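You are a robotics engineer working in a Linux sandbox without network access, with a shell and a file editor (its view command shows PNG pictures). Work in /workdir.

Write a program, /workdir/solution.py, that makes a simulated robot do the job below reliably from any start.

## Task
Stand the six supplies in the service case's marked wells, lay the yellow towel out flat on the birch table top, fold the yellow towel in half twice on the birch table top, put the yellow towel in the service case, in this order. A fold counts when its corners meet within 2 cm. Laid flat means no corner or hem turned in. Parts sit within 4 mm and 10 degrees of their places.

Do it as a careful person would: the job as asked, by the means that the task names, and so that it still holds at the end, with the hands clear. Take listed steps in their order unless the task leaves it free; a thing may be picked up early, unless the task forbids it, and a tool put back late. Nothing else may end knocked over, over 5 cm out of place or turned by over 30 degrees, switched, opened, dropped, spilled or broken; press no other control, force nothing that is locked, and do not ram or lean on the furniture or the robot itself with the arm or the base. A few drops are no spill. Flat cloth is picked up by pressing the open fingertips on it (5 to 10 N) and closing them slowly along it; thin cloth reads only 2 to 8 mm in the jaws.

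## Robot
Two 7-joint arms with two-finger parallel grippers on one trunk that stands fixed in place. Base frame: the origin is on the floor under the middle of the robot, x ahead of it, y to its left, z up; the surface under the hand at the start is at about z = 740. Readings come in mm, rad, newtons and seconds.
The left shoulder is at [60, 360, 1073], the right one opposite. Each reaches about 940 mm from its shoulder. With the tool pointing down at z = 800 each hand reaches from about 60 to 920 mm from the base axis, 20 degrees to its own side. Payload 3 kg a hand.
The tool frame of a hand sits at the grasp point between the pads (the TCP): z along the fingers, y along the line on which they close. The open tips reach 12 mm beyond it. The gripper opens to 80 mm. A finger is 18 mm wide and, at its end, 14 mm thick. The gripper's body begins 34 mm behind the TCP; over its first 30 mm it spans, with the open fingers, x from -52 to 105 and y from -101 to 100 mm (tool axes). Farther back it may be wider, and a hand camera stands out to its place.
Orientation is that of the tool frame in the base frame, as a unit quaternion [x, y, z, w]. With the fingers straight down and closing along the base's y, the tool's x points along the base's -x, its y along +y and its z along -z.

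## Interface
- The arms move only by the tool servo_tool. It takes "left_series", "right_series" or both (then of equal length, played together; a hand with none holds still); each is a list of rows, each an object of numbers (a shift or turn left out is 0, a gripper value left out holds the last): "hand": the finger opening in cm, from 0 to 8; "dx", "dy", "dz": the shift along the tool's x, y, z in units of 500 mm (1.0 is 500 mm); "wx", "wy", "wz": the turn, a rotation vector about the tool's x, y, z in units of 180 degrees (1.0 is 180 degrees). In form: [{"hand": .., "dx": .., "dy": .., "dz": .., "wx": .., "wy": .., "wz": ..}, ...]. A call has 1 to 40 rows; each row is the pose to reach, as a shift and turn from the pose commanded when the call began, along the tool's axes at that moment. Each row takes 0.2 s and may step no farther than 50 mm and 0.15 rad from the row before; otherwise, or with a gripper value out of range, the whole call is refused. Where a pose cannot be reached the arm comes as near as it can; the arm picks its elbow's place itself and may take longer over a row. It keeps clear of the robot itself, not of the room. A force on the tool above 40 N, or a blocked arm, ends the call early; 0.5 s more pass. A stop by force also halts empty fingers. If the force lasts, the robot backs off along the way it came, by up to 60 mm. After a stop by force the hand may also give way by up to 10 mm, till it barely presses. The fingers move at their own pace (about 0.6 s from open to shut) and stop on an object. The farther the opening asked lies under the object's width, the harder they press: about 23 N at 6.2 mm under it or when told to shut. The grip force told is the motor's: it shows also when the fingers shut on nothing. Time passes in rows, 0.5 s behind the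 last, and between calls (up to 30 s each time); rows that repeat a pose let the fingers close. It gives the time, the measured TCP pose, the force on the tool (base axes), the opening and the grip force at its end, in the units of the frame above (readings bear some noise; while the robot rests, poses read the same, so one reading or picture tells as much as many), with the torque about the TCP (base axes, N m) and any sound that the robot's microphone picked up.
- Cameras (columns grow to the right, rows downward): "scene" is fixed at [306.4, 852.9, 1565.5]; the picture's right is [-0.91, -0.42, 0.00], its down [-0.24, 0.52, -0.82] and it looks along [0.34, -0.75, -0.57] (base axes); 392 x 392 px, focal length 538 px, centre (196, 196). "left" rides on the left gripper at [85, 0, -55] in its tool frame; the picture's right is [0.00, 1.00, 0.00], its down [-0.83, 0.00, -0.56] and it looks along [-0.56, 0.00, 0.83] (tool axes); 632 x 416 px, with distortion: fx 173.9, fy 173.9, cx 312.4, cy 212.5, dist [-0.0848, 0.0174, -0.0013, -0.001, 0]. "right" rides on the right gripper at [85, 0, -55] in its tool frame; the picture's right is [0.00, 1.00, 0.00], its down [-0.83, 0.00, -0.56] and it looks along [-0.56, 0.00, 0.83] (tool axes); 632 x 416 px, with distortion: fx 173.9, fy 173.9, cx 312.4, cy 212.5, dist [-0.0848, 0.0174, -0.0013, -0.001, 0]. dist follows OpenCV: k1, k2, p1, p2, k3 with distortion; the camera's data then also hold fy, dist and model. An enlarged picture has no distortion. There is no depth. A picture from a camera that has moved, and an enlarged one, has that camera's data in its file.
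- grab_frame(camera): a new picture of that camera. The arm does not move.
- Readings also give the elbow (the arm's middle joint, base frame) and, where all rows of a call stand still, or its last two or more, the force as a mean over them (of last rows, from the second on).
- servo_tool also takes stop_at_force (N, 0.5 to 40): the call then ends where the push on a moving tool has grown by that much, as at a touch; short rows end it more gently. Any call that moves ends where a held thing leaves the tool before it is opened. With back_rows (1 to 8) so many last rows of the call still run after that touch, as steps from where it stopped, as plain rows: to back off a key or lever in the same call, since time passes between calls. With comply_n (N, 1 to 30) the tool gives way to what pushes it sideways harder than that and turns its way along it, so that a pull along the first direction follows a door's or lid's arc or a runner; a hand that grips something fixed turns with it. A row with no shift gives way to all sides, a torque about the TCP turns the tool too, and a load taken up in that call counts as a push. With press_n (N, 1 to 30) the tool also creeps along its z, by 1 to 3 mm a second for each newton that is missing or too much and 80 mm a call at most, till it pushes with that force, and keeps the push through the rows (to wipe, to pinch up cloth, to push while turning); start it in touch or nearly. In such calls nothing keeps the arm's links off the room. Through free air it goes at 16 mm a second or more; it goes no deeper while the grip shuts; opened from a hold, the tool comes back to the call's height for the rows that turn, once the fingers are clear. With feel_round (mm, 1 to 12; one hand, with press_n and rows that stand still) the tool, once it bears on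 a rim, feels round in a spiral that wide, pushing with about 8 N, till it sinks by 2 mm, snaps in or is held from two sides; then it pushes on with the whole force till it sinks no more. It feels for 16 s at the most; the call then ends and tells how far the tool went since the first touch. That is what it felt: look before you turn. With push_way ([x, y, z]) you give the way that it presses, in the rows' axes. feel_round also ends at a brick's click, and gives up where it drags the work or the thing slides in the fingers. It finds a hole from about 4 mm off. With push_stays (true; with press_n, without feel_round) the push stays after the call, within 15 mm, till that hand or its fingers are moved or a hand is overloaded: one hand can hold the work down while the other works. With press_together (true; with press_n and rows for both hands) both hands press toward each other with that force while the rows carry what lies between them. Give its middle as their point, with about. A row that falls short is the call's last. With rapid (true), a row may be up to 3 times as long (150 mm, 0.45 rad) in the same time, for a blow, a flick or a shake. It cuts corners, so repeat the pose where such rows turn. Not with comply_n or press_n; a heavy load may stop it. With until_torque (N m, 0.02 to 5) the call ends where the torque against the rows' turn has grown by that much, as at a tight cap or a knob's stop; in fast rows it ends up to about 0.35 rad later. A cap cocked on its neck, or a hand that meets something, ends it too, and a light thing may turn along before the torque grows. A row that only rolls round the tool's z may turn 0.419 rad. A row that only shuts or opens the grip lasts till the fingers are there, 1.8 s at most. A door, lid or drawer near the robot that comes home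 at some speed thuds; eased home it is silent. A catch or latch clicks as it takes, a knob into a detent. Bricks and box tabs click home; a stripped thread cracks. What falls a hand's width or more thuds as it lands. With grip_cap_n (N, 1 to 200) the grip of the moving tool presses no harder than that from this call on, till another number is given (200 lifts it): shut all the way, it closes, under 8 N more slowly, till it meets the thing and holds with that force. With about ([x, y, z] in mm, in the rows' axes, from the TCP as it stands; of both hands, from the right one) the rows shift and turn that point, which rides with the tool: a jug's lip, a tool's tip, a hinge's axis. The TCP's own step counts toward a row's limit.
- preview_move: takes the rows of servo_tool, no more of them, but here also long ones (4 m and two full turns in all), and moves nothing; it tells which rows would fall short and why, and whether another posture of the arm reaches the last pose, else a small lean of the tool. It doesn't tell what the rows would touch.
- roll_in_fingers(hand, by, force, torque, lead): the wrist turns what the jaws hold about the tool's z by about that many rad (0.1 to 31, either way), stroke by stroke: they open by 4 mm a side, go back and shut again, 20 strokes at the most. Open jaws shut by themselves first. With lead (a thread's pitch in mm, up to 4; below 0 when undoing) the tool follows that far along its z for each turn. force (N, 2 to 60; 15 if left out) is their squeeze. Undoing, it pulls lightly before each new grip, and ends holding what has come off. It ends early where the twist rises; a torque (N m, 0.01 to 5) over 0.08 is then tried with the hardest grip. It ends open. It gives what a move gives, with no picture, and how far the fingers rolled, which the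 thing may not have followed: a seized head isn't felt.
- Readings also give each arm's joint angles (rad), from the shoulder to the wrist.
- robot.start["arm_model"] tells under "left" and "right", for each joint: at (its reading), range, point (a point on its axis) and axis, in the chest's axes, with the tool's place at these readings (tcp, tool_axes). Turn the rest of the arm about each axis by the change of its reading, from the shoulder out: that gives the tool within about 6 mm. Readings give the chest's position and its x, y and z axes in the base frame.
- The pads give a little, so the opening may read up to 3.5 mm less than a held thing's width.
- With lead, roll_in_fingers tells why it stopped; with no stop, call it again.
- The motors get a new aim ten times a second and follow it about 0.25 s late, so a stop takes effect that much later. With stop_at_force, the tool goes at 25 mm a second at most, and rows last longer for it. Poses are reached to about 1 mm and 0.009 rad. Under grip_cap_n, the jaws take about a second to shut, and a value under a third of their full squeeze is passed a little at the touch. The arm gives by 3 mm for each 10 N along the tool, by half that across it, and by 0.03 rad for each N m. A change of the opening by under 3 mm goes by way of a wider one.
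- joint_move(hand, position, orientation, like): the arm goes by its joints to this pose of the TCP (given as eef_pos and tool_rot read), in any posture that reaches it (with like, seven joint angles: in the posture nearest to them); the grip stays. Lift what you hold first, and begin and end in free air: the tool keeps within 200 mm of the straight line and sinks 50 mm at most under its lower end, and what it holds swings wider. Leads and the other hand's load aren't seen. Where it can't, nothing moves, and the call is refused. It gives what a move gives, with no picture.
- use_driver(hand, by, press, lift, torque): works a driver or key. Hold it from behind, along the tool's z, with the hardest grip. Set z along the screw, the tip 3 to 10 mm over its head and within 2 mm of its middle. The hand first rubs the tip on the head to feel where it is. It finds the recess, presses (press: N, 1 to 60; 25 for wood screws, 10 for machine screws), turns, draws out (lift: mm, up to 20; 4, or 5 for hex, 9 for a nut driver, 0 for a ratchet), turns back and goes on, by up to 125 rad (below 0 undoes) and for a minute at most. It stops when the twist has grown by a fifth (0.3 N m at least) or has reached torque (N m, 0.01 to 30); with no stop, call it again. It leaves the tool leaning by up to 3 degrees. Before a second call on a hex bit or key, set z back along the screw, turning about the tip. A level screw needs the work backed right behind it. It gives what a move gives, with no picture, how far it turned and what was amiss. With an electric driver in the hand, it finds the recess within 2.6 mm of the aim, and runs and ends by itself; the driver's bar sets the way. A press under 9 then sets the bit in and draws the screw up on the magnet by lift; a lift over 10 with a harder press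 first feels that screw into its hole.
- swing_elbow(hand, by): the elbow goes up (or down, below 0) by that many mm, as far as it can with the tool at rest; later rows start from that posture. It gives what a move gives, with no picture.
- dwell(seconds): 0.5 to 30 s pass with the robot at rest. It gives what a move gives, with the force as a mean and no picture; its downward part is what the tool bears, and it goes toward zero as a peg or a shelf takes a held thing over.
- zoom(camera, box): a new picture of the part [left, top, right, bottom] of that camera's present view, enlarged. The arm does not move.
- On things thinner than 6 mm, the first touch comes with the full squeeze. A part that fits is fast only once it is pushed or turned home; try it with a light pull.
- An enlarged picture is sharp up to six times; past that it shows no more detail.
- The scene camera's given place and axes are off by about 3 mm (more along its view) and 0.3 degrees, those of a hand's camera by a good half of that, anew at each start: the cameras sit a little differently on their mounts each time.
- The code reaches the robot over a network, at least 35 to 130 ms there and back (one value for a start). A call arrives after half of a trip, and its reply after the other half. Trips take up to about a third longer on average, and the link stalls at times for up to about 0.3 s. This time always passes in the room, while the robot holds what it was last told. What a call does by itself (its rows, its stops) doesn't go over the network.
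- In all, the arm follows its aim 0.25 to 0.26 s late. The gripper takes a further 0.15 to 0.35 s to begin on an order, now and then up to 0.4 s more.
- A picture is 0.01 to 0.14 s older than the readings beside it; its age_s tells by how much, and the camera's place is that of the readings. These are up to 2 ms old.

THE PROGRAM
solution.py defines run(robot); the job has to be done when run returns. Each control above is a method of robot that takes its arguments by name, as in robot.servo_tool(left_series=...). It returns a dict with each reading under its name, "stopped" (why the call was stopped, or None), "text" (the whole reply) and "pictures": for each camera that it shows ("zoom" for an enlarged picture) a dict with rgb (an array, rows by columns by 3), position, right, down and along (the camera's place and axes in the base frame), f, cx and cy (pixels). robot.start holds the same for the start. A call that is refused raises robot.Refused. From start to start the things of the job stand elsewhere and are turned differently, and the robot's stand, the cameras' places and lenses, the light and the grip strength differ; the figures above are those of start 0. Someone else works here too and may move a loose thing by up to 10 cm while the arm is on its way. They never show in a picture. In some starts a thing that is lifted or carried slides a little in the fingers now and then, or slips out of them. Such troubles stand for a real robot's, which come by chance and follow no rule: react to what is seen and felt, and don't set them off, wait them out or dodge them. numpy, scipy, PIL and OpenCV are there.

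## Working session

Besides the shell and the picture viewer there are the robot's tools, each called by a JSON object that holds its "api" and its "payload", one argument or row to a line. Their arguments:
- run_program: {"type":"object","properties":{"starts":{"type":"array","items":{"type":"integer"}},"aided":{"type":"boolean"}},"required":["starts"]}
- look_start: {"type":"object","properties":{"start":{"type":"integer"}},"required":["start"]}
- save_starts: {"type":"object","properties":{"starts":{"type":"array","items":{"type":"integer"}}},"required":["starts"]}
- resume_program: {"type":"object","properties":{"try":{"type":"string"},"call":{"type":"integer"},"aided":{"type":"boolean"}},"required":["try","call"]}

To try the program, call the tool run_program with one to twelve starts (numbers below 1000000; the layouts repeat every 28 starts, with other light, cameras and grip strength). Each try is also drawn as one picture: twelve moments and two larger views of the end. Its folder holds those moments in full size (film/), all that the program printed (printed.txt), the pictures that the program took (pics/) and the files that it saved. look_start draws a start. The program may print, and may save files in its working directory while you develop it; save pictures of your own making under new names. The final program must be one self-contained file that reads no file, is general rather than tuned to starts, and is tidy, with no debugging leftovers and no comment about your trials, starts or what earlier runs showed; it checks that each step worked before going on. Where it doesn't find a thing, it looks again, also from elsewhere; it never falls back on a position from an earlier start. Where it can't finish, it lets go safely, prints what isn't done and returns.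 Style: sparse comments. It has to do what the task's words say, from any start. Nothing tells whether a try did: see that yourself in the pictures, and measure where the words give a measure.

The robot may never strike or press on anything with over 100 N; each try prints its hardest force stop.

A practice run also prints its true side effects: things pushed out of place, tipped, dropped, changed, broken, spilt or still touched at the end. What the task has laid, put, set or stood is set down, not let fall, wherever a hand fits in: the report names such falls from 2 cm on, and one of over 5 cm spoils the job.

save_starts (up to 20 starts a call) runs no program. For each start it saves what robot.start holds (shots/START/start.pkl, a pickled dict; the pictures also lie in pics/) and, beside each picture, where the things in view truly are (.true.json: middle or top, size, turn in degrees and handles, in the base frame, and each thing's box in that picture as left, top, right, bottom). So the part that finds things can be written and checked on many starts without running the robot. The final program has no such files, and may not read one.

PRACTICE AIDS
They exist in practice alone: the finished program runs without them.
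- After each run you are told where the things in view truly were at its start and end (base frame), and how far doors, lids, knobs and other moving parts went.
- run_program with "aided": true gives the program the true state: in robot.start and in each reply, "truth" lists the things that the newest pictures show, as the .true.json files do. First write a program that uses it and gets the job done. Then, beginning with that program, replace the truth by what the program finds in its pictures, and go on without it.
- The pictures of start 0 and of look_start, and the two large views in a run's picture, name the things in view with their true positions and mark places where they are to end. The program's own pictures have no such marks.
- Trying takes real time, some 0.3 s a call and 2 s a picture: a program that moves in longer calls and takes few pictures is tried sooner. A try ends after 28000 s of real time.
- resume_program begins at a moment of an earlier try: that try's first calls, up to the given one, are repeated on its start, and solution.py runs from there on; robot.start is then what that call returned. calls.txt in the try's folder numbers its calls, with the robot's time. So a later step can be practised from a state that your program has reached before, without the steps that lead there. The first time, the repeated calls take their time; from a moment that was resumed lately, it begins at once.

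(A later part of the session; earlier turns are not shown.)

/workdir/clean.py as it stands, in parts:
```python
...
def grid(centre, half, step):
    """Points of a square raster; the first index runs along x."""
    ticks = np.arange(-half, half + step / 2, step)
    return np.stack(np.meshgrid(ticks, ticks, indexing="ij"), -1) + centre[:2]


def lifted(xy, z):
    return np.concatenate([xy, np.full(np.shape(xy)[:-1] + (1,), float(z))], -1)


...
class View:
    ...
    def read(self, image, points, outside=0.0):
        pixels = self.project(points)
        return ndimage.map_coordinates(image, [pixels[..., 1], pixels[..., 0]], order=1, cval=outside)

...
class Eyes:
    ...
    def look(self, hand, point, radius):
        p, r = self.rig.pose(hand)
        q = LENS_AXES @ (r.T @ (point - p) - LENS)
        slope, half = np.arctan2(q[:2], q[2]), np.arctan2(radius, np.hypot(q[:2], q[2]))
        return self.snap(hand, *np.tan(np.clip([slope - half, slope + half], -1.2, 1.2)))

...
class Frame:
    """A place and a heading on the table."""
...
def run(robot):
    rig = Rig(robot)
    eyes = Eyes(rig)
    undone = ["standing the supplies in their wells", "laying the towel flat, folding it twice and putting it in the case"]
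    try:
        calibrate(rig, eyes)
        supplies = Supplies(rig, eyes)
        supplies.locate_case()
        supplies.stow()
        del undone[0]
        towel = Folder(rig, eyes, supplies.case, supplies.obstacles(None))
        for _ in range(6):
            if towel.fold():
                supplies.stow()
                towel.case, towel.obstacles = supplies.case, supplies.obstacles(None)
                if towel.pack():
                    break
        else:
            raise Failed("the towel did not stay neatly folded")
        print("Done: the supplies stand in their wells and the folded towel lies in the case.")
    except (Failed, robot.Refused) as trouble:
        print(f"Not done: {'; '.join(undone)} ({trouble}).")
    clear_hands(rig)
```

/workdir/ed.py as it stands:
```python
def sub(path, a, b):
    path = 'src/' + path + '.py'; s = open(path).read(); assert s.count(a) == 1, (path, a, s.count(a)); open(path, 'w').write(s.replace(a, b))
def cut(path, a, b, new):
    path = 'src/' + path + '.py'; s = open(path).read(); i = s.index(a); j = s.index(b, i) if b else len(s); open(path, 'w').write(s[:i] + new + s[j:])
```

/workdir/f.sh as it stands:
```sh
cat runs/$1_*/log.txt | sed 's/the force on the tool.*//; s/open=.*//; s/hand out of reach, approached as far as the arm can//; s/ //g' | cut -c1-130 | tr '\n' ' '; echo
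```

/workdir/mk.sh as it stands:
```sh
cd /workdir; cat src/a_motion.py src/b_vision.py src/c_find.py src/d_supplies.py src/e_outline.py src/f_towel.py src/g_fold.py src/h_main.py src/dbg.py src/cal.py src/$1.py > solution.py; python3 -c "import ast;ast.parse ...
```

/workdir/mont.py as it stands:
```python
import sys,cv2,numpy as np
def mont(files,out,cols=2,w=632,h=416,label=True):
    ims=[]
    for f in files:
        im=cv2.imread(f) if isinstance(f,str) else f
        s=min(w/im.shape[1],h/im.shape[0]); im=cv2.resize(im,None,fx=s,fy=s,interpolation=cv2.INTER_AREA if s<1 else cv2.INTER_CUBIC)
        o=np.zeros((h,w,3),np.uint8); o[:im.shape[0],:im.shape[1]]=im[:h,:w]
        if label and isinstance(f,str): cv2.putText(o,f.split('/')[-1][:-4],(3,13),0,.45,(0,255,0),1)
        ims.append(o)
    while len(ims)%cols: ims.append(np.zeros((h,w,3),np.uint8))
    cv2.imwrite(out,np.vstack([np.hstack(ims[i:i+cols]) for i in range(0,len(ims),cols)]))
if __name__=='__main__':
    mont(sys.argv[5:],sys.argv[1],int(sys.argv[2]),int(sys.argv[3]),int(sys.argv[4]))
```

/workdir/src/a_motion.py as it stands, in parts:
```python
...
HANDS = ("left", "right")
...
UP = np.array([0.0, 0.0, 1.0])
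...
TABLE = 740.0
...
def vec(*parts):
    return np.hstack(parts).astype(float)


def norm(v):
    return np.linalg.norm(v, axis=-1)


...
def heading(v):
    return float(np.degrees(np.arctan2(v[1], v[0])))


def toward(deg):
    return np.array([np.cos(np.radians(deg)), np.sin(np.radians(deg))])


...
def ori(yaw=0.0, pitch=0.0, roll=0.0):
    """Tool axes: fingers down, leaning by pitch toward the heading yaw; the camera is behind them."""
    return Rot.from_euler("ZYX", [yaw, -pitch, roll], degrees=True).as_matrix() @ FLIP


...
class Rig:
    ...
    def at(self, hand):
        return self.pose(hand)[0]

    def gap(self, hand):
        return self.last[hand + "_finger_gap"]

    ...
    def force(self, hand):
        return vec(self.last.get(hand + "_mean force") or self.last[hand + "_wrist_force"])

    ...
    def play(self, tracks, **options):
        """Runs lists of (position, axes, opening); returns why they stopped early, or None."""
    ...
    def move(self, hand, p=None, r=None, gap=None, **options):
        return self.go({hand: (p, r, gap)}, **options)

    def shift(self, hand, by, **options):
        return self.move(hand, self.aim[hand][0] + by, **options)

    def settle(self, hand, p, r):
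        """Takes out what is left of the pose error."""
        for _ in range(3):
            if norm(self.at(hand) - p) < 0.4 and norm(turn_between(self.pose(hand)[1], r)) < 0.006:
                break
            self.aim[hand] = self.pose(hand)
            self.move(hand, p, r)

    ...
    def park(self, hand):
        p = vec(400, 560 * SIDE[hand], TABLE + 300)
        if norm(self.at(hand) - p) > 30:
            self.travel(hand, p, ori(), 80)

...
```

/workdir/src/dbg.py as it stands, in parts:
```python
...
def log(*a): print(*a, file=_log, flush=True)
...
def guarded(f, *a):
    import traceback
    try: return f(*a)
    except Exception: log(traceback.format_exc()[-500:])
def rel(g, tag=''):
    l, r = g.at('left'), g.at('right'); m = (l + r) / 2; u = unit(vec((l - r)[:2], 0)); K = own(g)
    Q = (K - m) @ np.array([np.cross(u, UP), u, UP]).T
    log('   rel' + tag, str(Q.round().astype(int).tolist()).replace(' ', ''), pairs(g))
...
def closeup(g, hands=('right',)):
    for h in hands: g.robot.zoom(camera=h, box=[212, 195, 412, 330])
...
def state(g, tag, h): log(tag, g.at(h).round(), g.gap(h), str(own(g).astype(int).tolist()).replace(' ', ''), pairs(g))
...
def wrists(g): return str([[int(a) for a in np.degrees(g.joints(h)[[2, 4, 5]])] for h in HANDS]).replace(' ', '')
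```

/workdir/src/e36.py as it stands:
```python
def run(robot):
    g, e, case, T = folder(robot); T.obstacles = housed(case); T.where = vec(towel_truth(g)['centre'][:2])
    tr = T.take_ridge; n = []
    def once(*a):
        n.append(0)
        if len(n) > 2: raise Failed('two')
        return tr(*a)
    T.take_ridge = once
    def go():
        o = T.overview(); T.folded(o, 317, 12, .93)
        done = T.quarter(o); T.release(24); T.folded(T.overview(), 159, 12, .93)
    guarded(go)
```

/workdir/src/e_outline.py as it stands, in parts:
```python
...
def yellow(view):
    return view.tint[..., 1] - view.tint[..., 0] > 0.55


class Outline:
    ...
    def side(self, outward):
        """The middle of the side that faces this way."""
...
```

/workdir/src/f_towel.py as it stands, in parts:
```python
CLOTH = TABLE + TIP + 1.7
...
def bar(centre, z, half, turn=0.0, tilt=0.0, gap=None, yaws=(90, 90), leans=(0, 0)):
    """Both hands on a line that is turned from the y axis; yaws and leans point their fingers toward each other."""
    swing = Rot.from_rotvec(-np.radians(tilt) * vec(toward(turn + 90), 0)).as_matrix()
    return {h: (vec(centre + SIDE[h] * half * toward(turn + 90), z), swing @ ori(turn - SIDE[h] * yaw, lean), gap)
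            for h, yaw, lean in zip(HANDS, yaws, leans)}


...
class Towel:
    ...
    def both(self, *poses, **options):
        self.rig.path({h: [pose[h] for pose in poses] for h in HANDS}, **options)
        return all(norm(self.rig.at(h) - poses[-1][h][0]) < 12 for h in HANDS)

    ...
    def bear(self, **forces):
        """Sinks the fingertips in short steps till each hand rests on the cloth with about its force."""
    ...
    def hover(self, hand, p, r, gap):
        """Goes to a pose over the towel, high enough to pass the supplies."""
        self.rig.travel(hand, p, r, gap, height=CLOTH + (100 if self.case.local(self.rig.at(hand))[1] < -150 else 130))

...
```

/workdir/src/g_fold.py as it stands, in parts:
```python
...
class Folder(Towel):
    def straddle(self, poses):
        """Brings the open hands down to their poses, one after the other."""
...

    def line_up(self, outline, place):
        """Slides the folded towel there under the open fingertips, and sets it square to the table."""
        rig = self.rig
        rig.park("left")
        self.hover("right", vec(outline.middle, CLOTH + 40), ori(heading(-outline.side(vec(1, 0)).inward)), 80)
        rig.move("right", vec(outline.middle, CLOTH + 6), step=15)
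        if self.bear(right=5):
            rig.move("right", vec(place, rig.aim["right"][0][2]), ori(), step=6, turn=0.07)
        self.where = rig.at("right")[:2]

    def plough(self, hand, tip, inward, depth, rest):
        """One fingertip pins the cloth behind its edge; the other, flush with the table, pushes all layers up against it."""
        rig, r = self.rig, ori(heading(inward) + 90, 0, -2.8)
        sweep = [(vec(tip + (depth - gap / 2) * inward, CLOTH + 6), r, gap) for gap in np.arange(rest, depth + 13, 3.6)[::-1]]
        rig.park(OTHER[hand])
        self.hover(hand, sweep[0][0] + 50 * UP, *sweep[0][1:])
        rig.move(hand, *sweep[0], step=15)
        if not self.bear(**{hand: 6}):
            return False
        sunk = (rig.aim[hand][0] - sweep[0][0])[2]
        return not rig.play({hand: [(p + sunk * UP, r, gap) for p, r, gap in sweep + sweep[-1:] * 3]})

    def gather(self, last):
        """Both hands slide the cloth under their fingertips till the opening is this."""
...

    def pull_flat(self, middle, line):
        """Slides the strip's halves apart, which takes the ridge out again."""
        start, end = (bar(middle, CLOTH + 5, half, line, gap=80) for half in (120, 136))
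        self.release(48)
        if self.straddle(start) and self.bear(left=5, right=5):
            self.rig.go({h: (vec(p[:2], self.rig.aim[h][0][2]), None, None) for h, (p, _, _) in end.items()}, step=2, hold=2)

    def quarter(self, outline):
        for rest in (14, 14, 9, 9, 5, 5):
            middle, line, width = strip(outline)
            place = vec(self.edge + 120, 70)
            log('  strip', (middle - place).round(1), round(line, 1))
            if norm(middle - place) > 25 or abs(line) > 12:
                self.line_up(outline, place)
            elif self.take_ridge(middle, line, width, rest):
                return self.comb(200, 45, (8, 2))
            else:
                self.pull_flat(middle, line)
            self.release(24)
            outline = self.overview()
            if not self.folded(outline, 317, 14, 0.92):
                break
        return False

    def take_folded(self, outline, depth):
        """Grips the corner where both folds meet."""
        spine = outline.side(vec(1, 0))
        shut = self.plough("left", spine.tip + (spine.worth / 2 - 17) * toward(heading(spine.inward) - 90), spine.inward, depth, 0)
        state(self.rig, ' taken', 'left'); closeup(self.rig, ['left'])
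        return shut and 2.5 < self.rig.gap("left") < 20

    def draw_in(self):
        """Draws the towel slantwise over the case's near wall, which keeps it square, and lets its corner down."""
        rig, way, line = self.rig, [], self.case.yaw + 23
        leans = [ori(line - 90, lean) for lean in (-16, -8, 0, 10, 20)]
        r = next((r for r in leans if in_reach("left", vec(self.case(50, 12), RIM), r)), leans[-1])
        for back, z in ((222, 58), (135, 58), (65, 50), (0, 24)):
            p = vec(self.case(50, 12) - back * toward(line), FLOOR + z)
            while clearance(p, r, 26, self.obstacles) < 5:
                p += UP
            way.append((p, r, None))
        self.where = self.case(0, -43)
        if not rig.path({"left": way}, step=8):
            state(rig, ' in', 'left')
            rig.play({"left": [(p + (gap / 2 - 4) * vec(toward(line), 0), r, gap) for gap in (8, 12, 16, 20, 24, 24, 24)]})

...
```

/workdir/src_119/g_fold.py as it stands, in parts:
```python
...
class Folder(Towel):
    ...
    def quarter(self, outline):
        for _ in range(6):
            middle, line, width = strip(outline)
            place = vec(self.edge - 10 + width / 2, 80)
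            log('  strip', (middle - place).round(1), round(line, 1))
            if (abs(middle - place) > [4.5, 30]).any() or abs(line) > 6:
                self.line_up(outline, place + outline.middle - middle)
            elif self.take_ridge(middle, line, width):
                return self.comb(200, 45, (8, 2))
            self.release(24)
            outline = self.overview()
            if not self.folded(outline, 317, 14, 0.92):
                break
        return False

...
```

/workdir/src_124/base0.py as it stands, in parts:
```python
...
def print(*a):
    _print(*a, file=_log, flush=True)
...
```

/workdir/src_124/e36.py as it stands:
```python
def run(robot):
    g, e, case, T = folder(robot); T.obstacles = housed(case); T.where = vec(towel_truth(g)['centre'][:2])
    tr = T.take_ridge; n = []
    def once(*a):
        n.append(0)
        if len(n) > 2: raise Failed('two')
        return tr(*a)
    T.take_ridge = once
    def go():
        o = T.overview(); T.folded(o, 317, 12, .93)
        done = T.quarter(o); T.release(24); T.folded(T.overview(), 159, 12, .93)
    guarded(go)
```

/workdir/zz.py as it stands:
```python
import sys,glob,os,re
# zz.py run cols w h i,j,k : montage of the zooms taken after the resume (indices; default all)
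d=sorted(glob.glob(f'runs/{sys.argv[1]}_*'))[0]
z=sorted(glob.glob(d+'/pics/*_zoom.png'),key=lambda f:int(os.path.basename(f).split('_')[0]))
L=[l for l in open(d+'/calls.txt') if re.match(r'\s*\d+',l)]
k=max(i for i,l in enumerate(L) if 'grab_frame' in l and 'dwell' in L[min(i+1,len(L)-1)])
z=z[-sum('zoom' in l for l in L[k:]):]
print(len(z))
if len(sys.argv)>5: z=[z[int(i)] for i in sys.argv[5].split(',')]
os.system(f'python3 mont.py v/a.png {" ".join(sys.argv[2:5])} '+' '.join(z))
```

View /workdir/v/a.png

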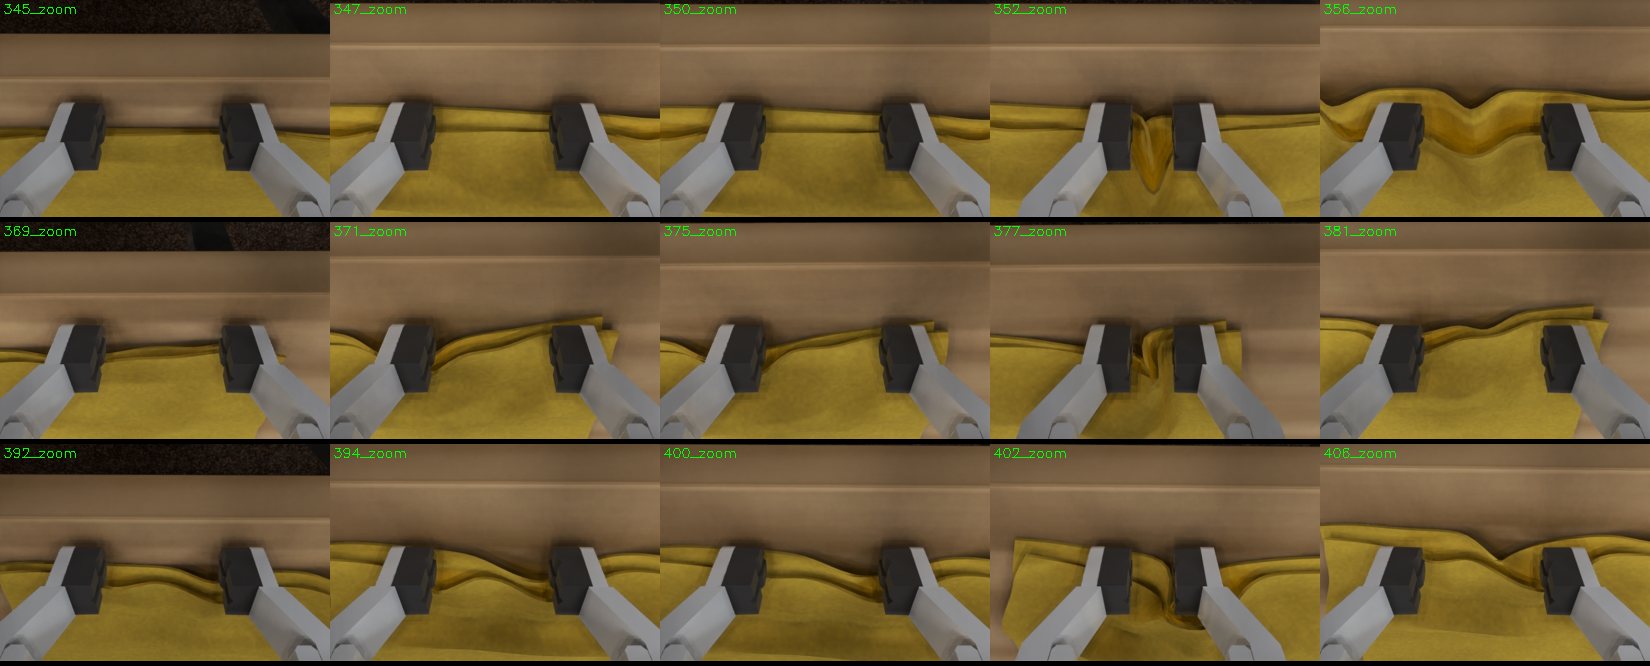

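```bash
cd /workdir
cat > t.py <<'EOF'
from ed import *
cut('g_fold', "    def plough(", "    def pull_flat(", '''    def gather(self, last, **forces):
        """Slides the cloth under the fingertips till the opening is this."""
        rig = self.rig
        for ease in np.linspace(1, 0.6, 8):
            count = max(int(abs(rig.gap(h) - last) / 3.9) for h in forces) + 1
            if self.bear(**{h: force * ease for h, force in forces.items()}) and not rig.play(
                    {h: [(*rig.aim[h], gap) for gap in vec(np.linspace(rig.gap(h), last, count)[1:], last, last)] for h in forces}):
                return True
        return False

    def ruck(self, hems, line):
        """The fingertips slide in between the two hems and arch the lower one, which would otherwise stay lying."""
        rig, start = self.rig, vec(hems - 17 * toward(line), CLOTH + 2)
        rig.park("left")
        self.hover("right", start + 40 * UP, ori(line), 45)
        rig.move("right", start, ori(line), step=15)
        self.bear(right=3)
        rig.settle("right", vec(start[:2], rig.at("right")[2] + 2.7), ori(line))
        log('  level', rig.at('right')[2])
        rig.shift("right", vec(18 * toward(line), 0), step=2, hold=1)
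        closeup(rig)
        self.gather(29, right=6)
        closeup(rig)
        rig.shift("right", 22 * UP, step=4, hold=2)
        closeup(rig)

    def arched(self, hems, line):
        """Whether the table shows under the lifted hems."""
        view = self.eyes.look("right", vec(hems, TABLE), 70)
        bare = (view.read(np.float32(yellow(view)), lifted(Frame(hems, line)(grid(vec(15, 0), 40, 1)), TABLE)) > 0.5).argmax(0)
        log('  notch', bare[::4] - 25, bare[30:51].max() - 25)
        return True

    def take_ridge(self, middle, line, width):
        """Pinches up both ends of the middle line, and lets it down again if the lower hem has not come along."""
        def pose(z, *gaps):
            poses = bar(middle - 2 * toward(line), CLOTH + z, width / 2 - 13, line - 90, leans=(8, 6))
            return {h: (*poses[h][:2], gap) for h, gap in itertools.zip_longest(HANDS, gaps)}

        rig, hems = self.rig, middle - width / 2 * toward(line)
        self.ruck(hems, line)
        if not self.straddle(pose(5, 45, 33)):
            return False
        rel(rig, wrists(rig)); closeup(rig)
        if self.gather(16, left=4.5, right=7):
            rel(rig); closeup(rig)
            rig.go({h: (rig.aim[h][0] + 0.25 * rig.force(h)[2] * UP, None, 0) for h in HANDS}, hold=5)
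            closeup(rig)
            self.both(pose(30), step=4, hold=3)
            log(' ridge', [rig.gap(h) for h in HANDS]); rel(rig)
            if all(1.5 < rig.gap(h) < 11 for h in HANDS) and self.arched(hems, line):
                return True
        self.both(pose(3), pose(3, 14, 14), step=3, hold=3)
        self.gather(48, left=4.5, right=7)
        return False

''')
sub('g_fold', 'for rest in (14, 14, 9, 9, 5, 5):', 'for _ in range(6):')
sub('g_fold', 'self.take_ridge(middle, line, width, rest)', 'self.take_ridge(middle, line, width)')
cut('g_fold', "    def take_folded(", "    def draw_in(", '''    def take_folded(self, outline, depth):
        """Where both folds meet, one fingertip pins the cloth; the other, flush with the table, pushes all layers up to it."""
        rig, spine = self.rig, outline.side(vec(1, 0))
        line = heading(spine.inward)
        tip, r = spine.tip + (spine.worth / 2 - 17) * toward(line - 90), ori(line + 90, 0, -2.8)
        sweep = [(vec(tip + (depth - gap / 2) * spine.inward, CLOTH + 6), r, gap) for gap in np.arange(0, depth + 13, 3.6)[::-1]]
        rig.park("right")
        self.hover("left", sweep[0][0] + 50 * UP, *sweep[0][1:])
        rig.move("left", *sweep[0], step=15)
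        if not self.bear(left=6):
            return False
        sunk = (rig.aim["left"][0] - sweep[0][0])[2]
        stopped = rig.play({"left": [(p + sunk * UP, r, gap) for p, r, gap in sweep + sweep[-1:] * 3]})
        state(self.rig, ' taken', 'left'); closeup(self.rig, ['left'])
        return not stopped and 2.5 < rig.gap("left") < 20

''')
EOF
python3 t.py; sed -i 's/if len(n) > 2/if len(n) > 1/' src/e36.py; sh mk.sh e36
```

```text
(no output)
```

{"api": "resume_program", "payload": {
  "try": "122_start7",
  "call": 276,
  "aided": true
}}

```text
start 7: the program ran to its end; ended at 766 s after 68 calls; force stops 0; side effects: none; picture: runs/127_start7/film.png
truly, at the start (base frame, mm): air duster can middle [803.0, -113.0, 789.0], turned 110.0 degrees; screen cleaner bottle middle [807.0, -342.0, 781.0], turned -40.0 degrees; foam swab tube middle [786.0, -8.0, 782.0], turned -29.0 degrees; thermal paste jar middle [822.0, 79.0, 763.0], turned 66.0 degrees; fan oil bottle middle [796.0, -200.0, 773.0], turned 174.0 degrees; solder coil tube middle [821.0, 32.0, 776.0], turned 80.0 degrees; yellow towel middle [601.0, -370.0, 764.0], its own corners [[705.0, -386.0, 749.0], [642.0, -420.0, 741.0], [539.0, -433.0, 741.0], [595.0, -234.0, 751.0]], 21% lying open; birch table top top [661.0, -135.0, 740.0], turned 90.0 degrees; service case top [621.0, -103.0, 747.0], turned 90.0 degrees; tube shield middle [739.0, 155.0, 771.0], turned -90.0 degrees; service case middle [621.0, -60.0, 756.0], turned -90.0 degrees; fuse cap middle [683.0, 155.0, 753.0], turned -90.0 degrees; tube shield middle [795.0, 155.0, 771.0], turned -90.0 degrees; amplifier knob middle [627.0, 155.0, 749.0], turned -110.0 degrees; amplifier knob middle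 [571.0, 155.0, 749.0], turned -65.0 degrees; tube shield middle [795.0, 215.0, 771.0], turned -90.0 degrees
truly, at the end (base frame, mm): air duster can middle [803.0, -113.0, 789.0], turned 110.0 degrees; screen cleaner bottle middle [807.0, -342.0, 781.0], turned -40.0 degrees; foam swab tube middle [786.0, -8.0, 782.0], turned -29.0 degrees; thermal paste jar middle [822.0, 79.0, 763.0], turned 66.0 degrees; fan oil bottle middle [796.0, -200.0, 773.0], turned 174.0 degrees; solder coil tube middle [821.0, 32.0, 776.0], turned 80.0 degrees; yellow towel middle [348.0, 67.0, 742.0], its own corners [[273.0, 226.0, 746.0], [271.0, 223.0, 741.0], [277.0, -93.0, 741.0], [276.0, -89.0, 744.0]], 53% lying open; birch table top top [661.0, -135.0, 740.0], turned 90.0 degrees; service case top [621.0, -103.0, 747.0], turned 90.0 degrees; amplifier knob middle [571.0, 155.0, 749.0], turned -65.0 degrees; amplifier knob middle [571.0, 215.0, 749.0], turned -130.0 degrees; service case middle [621.0, -60.0, 756.0], turned -90.0 degrees; preamp tube middle [649.0, 627.0, 782.0], turned -10.0 degrees; amplifier knob middle [627.0, 155.0, 749.0], turned -110.0 degrees; amplifier knob middle [627.0, 215.0, 749.0], turned -30.0 degrees; power tube middle [703.0, 627.0, 796.0], turned -125.0 degrees
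```

```bash
cd /workdir; sh f.sh 127; python3 zz.py 127 4 400 270 4,5,6,7,8,9,10,12
```

```text
edge236.0246.0 view[7]t=672.1area=0.505own=[[267,156,747],[265,152,741],[270,-163,741],[268,-160,745]] folded?[159.2320.3]0.969pairs=[7,5,315,316,319,312] strip[-12.9-71.]-0.1 bear[(754.4,5.73)] view[20]t=688.9area=0.502own=[[276,225,747],[274,221,741],[280,-92,741],[278,-88,745]] folded?[158.7319.3]0.971pairs=[7,6,313,313,317,309] strip[-3.4-0.8]-0.0 bear[(752.2,2.38)] level755.3 bear[(753.9,5.29)] [42]left:row1(row1:thearmwouldmeettheotherarm;shortby27.0mmand0.0rad) [43]left:row2(row2:thearmwouldmeettheotherarm;shortby14.0mmand0.0rad) bear[(754.9,4.6),(754.6,5.59)] view[68]t=766.3area=0.508own=[[273,226,746],[271,223,741],[277,-93,741],[276,-89,744]] folded?[157.2322.8]0.981pairs=[6,5,316,315,319,312] strip[-4.3-1.]-0.1 centcalllast): File"solution.py",line1634,inguarded try:returnf(*a) ~^^^^ File"solution.py",line1675,ingo done=T.quarter(o);T.release(24);T.folded(T.overview(),159,12,.93) File"solution.py",line1443,inquarter elifself.take_ridge(middle,line,width): ~~~~~~~~~~~~~~~^^^^^^^^^^^^^^^^^^^^^ File"solution.py",line1670,inonce iflen(n)>1:raiseFailed('two') ^^^^^^^^^^^^^^^^^^^ <run_path>.Failed:two  
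9Traceback (most recent call last):
  File "/workdir/zz.py", line 9, in <module>
    if len(sys.argv)>5: z=[z[int(i)] for i in sys.argv[5].split(',')]
                           ~^^^^^^^^
IndexError: list index out of range
```

View /workdir/v/a.png

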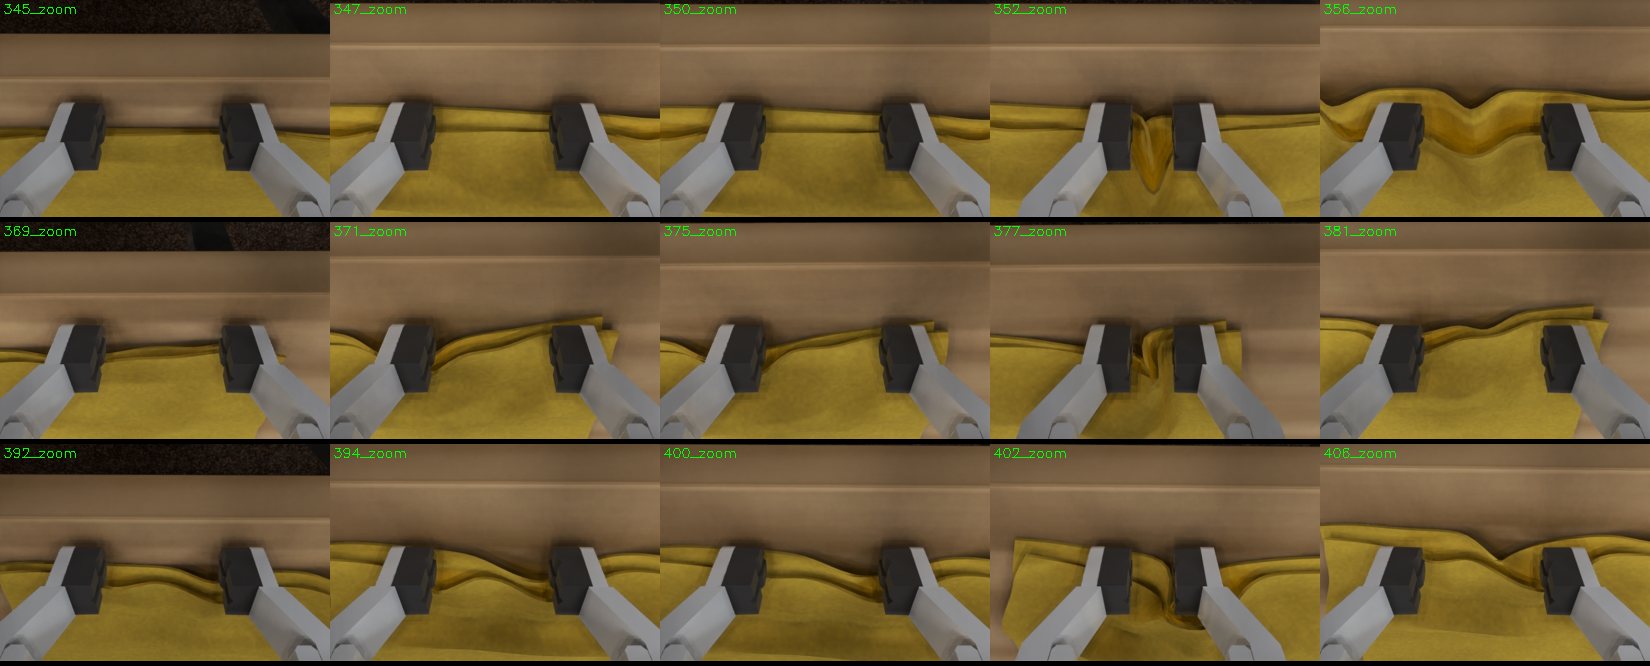

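```bash
cd /workdir && ls runs/127_start7/film; sed -n 312,322p runs/127_start7/calls.txt | tr '\n' ';'; ls runs/127_start7/pics | tail -14 | tr '\n' ' '; ls runs/125_start0/film | tr '\n' ' '; python3 zz.py 127 3 400 270 4,5,6
```

```text
00_669s.png
01_669s.png
02_670s.png
03_670s.png
04_670s.png
05_706s.png
06_706s.png
07_744s.png
08_744s.png
09_744s.png
10_766s.png
11_766s.png
312 709.1 s zoom;313 711.3 s servo_tool;314 711.3 s zoom;315 712.6 s servo_tool;316 718.9 s servo_tool;317 720.9 s servo_tool;318 721.7 s servo_tool;319 723.2 s servo_tool;320 724.5 s servo_tool;321 725.7 s servo_tool;322 727.0 s servo_tool;344_zoom.json 344_zoom.png 345_zoom.json 345_zoom.png 357_zoom.json 357_zoom.png 362_zoom.json 362_zoom.png 364_zoom.json 364_zoom.png 394_zoom.json 394_zoom.png 395_zoom.json 395_zoom.png 00_0s.png 01_41s.png 02_79s.png 03_118s.png 04_165s.png 05_215s.png 06_301s.png 07_381s.png 08_526s.png 09_721s.png 10_802s.png 11_903s.png 9
```

View /workdir/v/a.png

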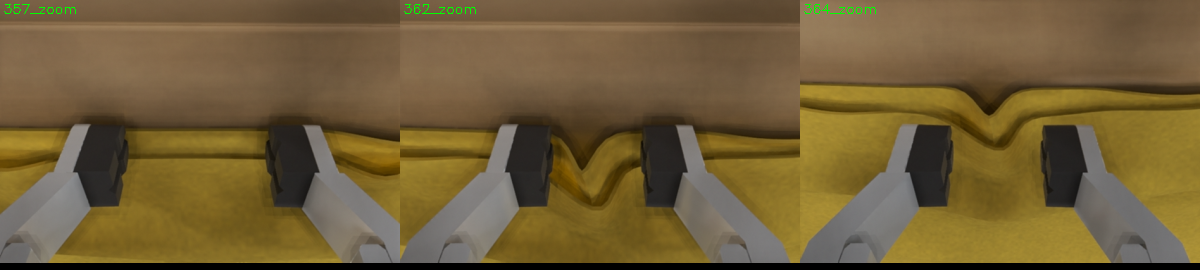

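```bash
cd /workdir && cat > t.py <<'EOF'
from ed import *
sub('g_fold', 'bar(middle - 2 * toward(line), CLOTH + z, width / 2 - 13, line - 90, leans=(8, 6))', 'bar(middle, CLOTH + z, width / 2 - 14, line - 90, leans=(7, 6))')
sub('g_fold', '''    def line_up(self, outline, place):
        """Slides the folded towel there under the open fingertips, and sets it square to the table."""''', '''    def line_up(self, outline, place, line):
        """Slides the folded towel there under the open fingertips, and turns its fold to face this heading."""''')
sub('g_fold', 'vec(place, rig.aim["right"][0][2]), ori(), step=6, turn=0.07)', 'vec(place, rig.aim["right"][0][2]), ori(line), step=6, turn=0.03)')
sub('g_fold', '''            place = vec(self.edge + 120, 70)
''', '''            # At this slant the wrists stay clear of each other.
            place, slant = vec(self.edge + 130, 65), 20
''')
sub('g_fold', '''            if norm(middle - place) > 25 or abs(line) > 12:
                self.line_up(outline, place)''', '''            if norm(middle - place) > 25 or abs(line - slant) > 8:
                self.line_up(outline, place, slant)''')
sub('g_fold', '''> 14:
                self.line_up(outline, place)''', '''> 14:
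                self.line_up(outline, place, self.case.yaw)''')
EOF
python3 t.py; sed -i 's/format_exc()\[-500:\]/format_exc()[-260:]/' src/dbg.py; sh mk.sh e36
```

```text
(no output)
```

{"api": "resume_program", "payload": {
  "try": "122_start7",
  "call": 276,
  "aided": true
}}

```text
start 7: the program ran to its end; ended at 766 s after 65 calls; force stops 0; side effects: none; picture: runs/128_start7/film.png
truly, at the start (base frame, mm): air duster can middle [803.0, -113.0, 789.0], turned 110.0 degrees; screen cleaner bottle middle [807.0, -342.0, 781.0], turned -40.0 degrees; foam swab tube middle [786.0, -8.0, 782.0], turned -29.0 degrees; thermal paste jar middle [822.0, 79.0, 763.0], turned 66.0 degrees; fan oil bottle middle [796.0, -200.0, 773.0], turned 174.0 degrees; solder coil tube middle [821.0, 32.0, 776.0], turned 80.0 degrees; yellow towel middle [601.0, -370.0, 764.0], its own corners [[705.0, -386.0, 749.0], [642.0, -420.0, 741.0], [539.0, -433.0, 741.0], [595.0, -234.0, 751.0]], 21% lying open; birch table top top [661.0, -135.0, 740.0], turned 90.0 degrees; service case top [621.0, -103.0, 747.0], turned 90.0 degrees; tube shield middle [739.0, 155.0, 771.0], turned -90.0 degrees; service case middle [621.0, -60.0, 756.0], turned -90.0 degrees; fuse cap middle [683.0, 155.0, 753.0], turned -90.0 degrees; tube shield middle [795.0, 155.0, 771.0], turned -90.0 degrees; amplifier knob middle [627.0, 155.0, 749.0], turned -110.0 degrees; amplifier knob middle [571.0, 155.0, 749.0], turned -65.0 degrees; tube shield middle [795.0, 215.0, 771.0], turned -90.0 degrees
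truly, at the end (base frame, mm): air duster can middle [803.0, -113.0, 789.0], turned 110.0 degrees; screen cleaner bottle middle [807.0, -342.0, 781.0], turned -40.0 degrees; foam swab tube middle [786.0, -8.0, 782.0], turned -29.0 degrees; thermal paste jar middle [822.0, 79.0, 763.0], turned 66.0 degrees; fan oil bottle middle [796.0, -200.0, 773.0], turned 174.0 degrees; solder coil tube middle [821.0, 32.0, 776.0], turned 80.0 degrees; yellow towel middle [373.0, 39.0, 745.0], its own corners [[302.0, -40.0, 753.0], [301.0, -39.0, 742.0], [303.0, -38.0, 741.0], [316.0, -38.0, 741.0]], 25% lying open; birch table top top [661.0, -135.0, 740.0], turned 90.0 degrees; service case top [621.0, -103.0, 747.0], turned 90.0 degrees; amplifier knob middle [571.0, 155.0, 749.0], turned -65.0 degrees; service case middle [621.0, -60.0, 756.0], turned -90.0 degrees; preamp tube middle [649.0, 627.0, 782.0], turned -10.0 degrees; amplifier knob middle [571.0, 215.0, 749.0], turned -130.0 degrees; amplifier knob middle [627.0, 155.0, 749.0], turned -110.0 degrees; power tube middle [703.0, 627.0, 796.0], turned -125.0 degrees; tube amplifier chassis middle [641.0, 415.0, 799.0], turned -90.0 degrees
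```

```bash
cd /workdir; sh f.sh 128; rm v/a.png; python3 zz.py 128 5 330 240 3,4,5,6,7,8,9,10,12
```

```text
edge236.0246.0 view[7]t=672.1area=0.504own=[[267,156,747],[265,152,741],[270,-163,741],[268,-160,745]] folded?[159.1320.3]0.969pairs=[7,5,315,316,319,312] strip[-22.8-66.]-0.1 bear[(754.4,5.48)] view[20]t=688.9area=0.502own=[[238,183,747],[238,179,741],[348,-112,741],[345,-110,745]] folded?[158.7318.9]0.972pairs=[7,5,311,312,315,308] strip[-2.-1.8]19.6 bear[(752.4,2.37)] level755.8 bear[(753.9,5.67)] rel[[33,-32,22],[13,-48,12]][[-146,-84,-13],[-146,-86,-19],[153,-77,-19],[147,-79,-14]]pairs=[6,8,298,293,299,292] bear[(755.3,4.94),(755.2,7.45)] rel[[-140,-80,-8],[-138,-82,-14],[144,-74,-14],[139,-75,-10]]pairs=[6,7,283,279,284,278] ridge[6.9,3.2] rel[[-136,-76,-36],[-135,-78,-42],[136,-76,-42],[131,-77,-38]]pairs=[6,6,271,267,272,267] notch[7810111315171616161714141413131211101010]17 grip[6.9,3.2][[39,-31,25],[17,-43,14]] rel[[-136,-76,-36],[-135,-78,-42],[136,-76,-42],[131,-77,-38]]pairs=[6,6,271,267,272,267] view[65]t=765.8area=0.255own=[[302,-40,753],[301,-39,742],[303,-38,741],[316,-38,741]] folded?[161.1161.3]0.96pairs=[11,13,2,19,12,15] 
13
```

View /workdir/v/a.png

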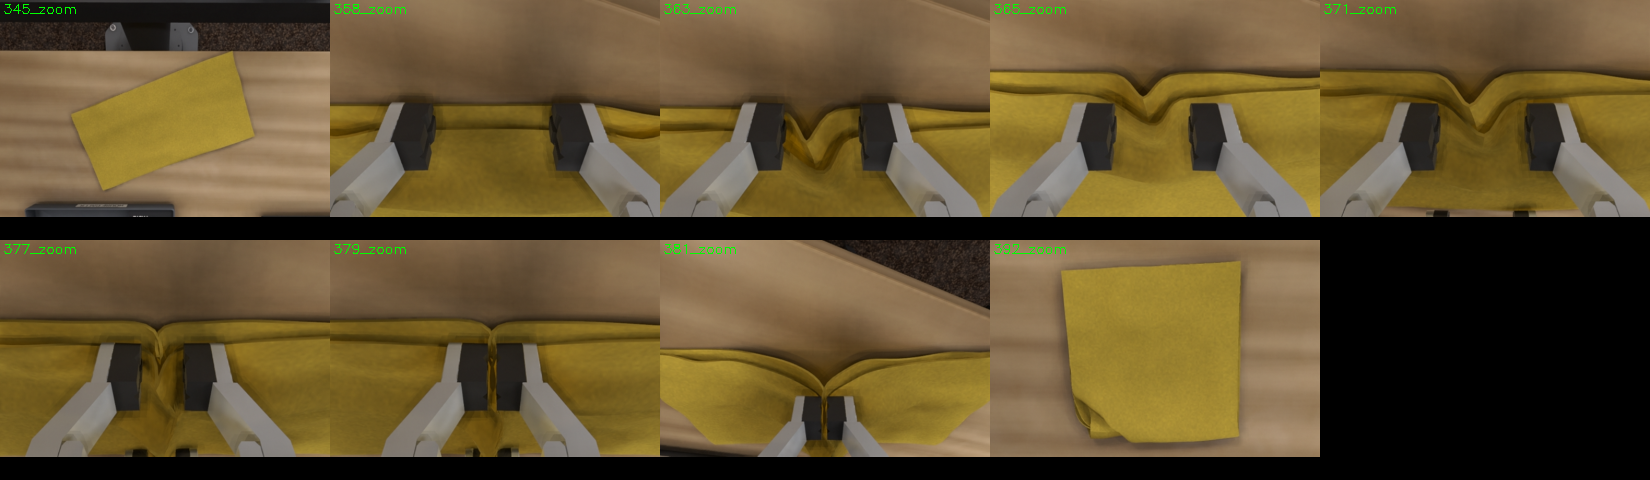

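```bash
cd /workdir; cat > t.py <<'EOF'
import pickle, glob, numpy as np, re
for d in sorted(glob.glob('runs/119_*') + glob.glob('runs/122_*') + glob.glob('runs/125_*') + glob.glob('runs/100_*') + glob.glob('runs/083_*')):
    out=[]; last=None
    L=open(d+'/log.txt').read().split('\n')
    for i,l in enumerate(L):
        m=re.match(r'view\[(\d+)\] t=\S+ area=(\S+) own=(\S+)',l)
        if m and 'worth' in L[i+1]:
            a=float(m[2]); K=np.array(eval(m[3]),float)
            if last=='view': continue
            last='view'
            if a<0.75: out.append('h'); continue
            c=K.mean(0); s=sum(K[j,0]*K[(j+1)%4,1]-K[j,1]*K[(j+1)%4,0] for j in range(4))
            offs={int(c_):int(o) for c_,o in re.findall(r"c(\d):(\d+)",L[i+1])}
            pos=lambda j:('F' if K[j,0]>c[0] else 'N')+('L' if K[j,1]>c[1] else 'R')
            out.append(f"{'U' if s<0 else 'D'}{pos(1)}{int(a*100)}"+''.join(f"!{j}{pos(j)[0].lower()}" for j in range(4) if offs.get(j,99)>12 and K[j,2]<752))
        m=re.match(r' hem (\S+) (\S+)',l)
        if m: out.append(f"({int(m[1]):+d}{'t' if abs(int(m[2]))>45 else ''})")
        if l.startswith(' pinch'): last='act'
    print(d[5:].replace('_start',':'),' '.join(out))
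EOF
python3 t.py
```

```text
083:0 h UNR83!2n (+1) UNR100 h h h h h h h h h h h h h h h UFR97!0f
083:1 h DNR97 (-1) DNR96 (+1) DNR100 h h h UNR89 (-1t) UNR89 (+1) UNR90 (-1) UNR97 (+1) UNR80 (-1) UNR100
083:12 h h DNR97!1n (+1) DNR100 h
083:14 h h (+1t) h DNL93!1n (+1t) DNR100 h h h h h h h h h h h UFL76!1f (-1t) UNL86!1n (+1t) UNR100!1n (+1t) UFR97
083:3 h UNR100 h h h h h h h h h h h h h h h DFR79 (+1)
083:8 h UNR96 (+1) UNR100 h h h h UNL98
100:0 h h (-1t) DFR99 h
100:14 h h DNR100 h UFR84!2n
100:2 h UNL83!1n!2f (-1t) h UNL78!0n!1n!3f (+1t) UNR82!1n!3f (+1t) UNR83!1n (+1t) UFR90 (-1t) UFL99
100:3 h h (-1t) UFR100 h h
100:7 h h h h UNL92!2f (-1t) UNL84!2f (+1) UNL91!2f (-1) UNL100 h
100:9 h h UFR78!0f!3n (-1t) h (+1) UFL98 h
119:1 h DNR92 (+1) DNR99 h h h h h
119:10 h DNR83!1n (+1t) DFR88!3n (+1t) DFL101 h DFR89
119:13 h DNR93!1n (+1) DNR101 h DFL95!1f
119:2 h UNL100 (+1) UNL101 (-1) UNL96 (+1) UNL99 (-1) UNL80!2f
119:4 h h (+1t) h h (-1t) DNR99!1n
119:8 h DNR83!2f (-1t) DFR97 h h h h h
122:11 h h h h h h (+1t) h (+1t) h
122:12 h h (+1) DFL100 (-1t) DNL100
122:5 h h (+1t) DNR81 (+1t) DFR99 h
122:6 h UNL97 (+1) UNL100 (-1t) UNL98 (+1t) UNR85 (-1t) UFR100 (+1t) UFL97 (+1t) UNL87!1n (+1t) UNR90!2n
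122:7 h h UFL95 (+1) UFL97 (-1) UFL98 (+1) UFL95 (-1) UFL99 h
122:9 h DNR99!1n (+1) DNR99
125:0 h h UFR99 h
125:1 h DNR77!1n!2f (-1t) DFR88!3n (+1) DFR99 h h h h
125:14 h h UNR88 (+1) UNR92 (+1t) UFR100 h
125:16 h UNL86 (+1t) UNR91 (-1) UNR101 h h
125:17 h UNR95 (+1) UNR100 h h h DNR95 (+1) DNR80 (-1)
125:3 h UNR99 h h (-1t)
```

```bash
cd /workdir && cat > lay.py <<'EOF'
import glob, numpy as np, re, sys
# per quartered result: layers bottom..top, offsets (x,y,z) from the mean; strip state before
for d in sorted(sum((glob.glob(f'runs/{a}_*') for a in sys.argv[1:]), [])):
    L=open(d+'/log.txt').read().split('\n'); order=None; seen=[]
    for i,l in enumerate(L[:-1]):
        m=re.match(r'view\[(\d+)\] t=\S+ area=(\S+) own=(\S+)',l)
        if not m or 'folded' not in L[i+1]: continue
        a=float(m[2]); K=np.array(eval(m[3]),float)
        if a>.45:
            s=np.argsort(K[:,1]); r=sorted(s[:2],key=lambda j:-K[j,2]); lf=sorted(s[2:],key=lambda j:K[j,2])
            if order is None: order=r+lf; S=K[order]
        elif order and a<.28 and a>.24:
            Q=K[order]; Q=Q-np.r_[Q[:,:2].mean(0),Q[:,2].min()]; seen.append(' '.join(f'{c}'+','.join(str(int(round(v))) for v in Q[:,j]) for j,c in enumerate('xyz')))
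    if seen: print(d[5:].replace('_start',':'),''.join(map(str,order)),'strip top-bottom R',(S[0]-S[1]).astype(int),'L',(S[3]-S[2]).astype(int),'|',seen[0],'|',seen[-1] if len(seen)>1 else '')
EOF
python3 lay.py 117 118 119 122 124 125 128
```

```text
118:3 2103 strip top-bottom R [ 3 -2  8] L [ 0 -3  1] | x8,1,-5,-3 y-2,0,1,2 z0,5,7,8 | x0,-2,-4,4 y-2,-1,3,1 z0,11,11,11
119:10 3012 strip top-bottom R [2 4 2] L [-1 -1  1] | x7,-1,-5,-1 y-1,2,2,-2 z0,0,3,4 | x0,-4,-6,10 y-4,0,5,0 z0,1,7,4
122:12 2301 strip top-bottom R [ 0 -2  3] L [ 1 -2  2] | x5,0,-4,0 y1,-1,-1,1 z0,1,1,4 | x2,-2,-2,2 y0,-2,1,2 z0,1,3,5
122:9 1230 strip top-bottom R [0 0 2] L [0 0 2] | x8,-2,-4,-2 y-3,2,1,-1 z0,0,2,4 | x1,-2,-5,5 y-3,0,1,3 z0,1,2,5
124:7 3210 strip top-bottom R [-2  3  4] L [2 4 6] | x10,-2,-6,-2 y-6,0,4,2 z0,0,0,11 | 
125:1 0123 strip top-bottom R [0 1 2] L [-1  3  1] | x6,1,-3,-3 y-4,0,2,1 z1,0,0,1 | x2,0,-2,0 y-3,1,2,0 z0,1,2,3
125:14 2103 strip top-bottom R [ 1 -1 11] L [ 4 -5 10] | x2,-2,-8,8 y-2,0,2,1 z0,8,9,16 | x0,-2,-6,9 y-4,-1,2,3 z0,11,12,19
125:16 1032 strip top-bottom R [ 2  2 10] L [0 1 7] | x4,-3,-3,2 y2,1,-2,-2 z0,1,3,8 | x0,-2,-2,4 y3,2,-2,-4 z0,1,3,8
125:3 1032 strip top-bottom R [10  7 18] L [ 0 -3 10] | x5,6,-7,-5 y0,-2,2,2 z0,1,0,11 | x1,2,-8,4 y-5,-5,4,6 z0,1,4,14
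128:7 3210 strip top-bottom R [-2  3  4] L [2 4 6] | x10,-2,-4,-4 y1,1,0,-1 z0,0,1,12 | 
```

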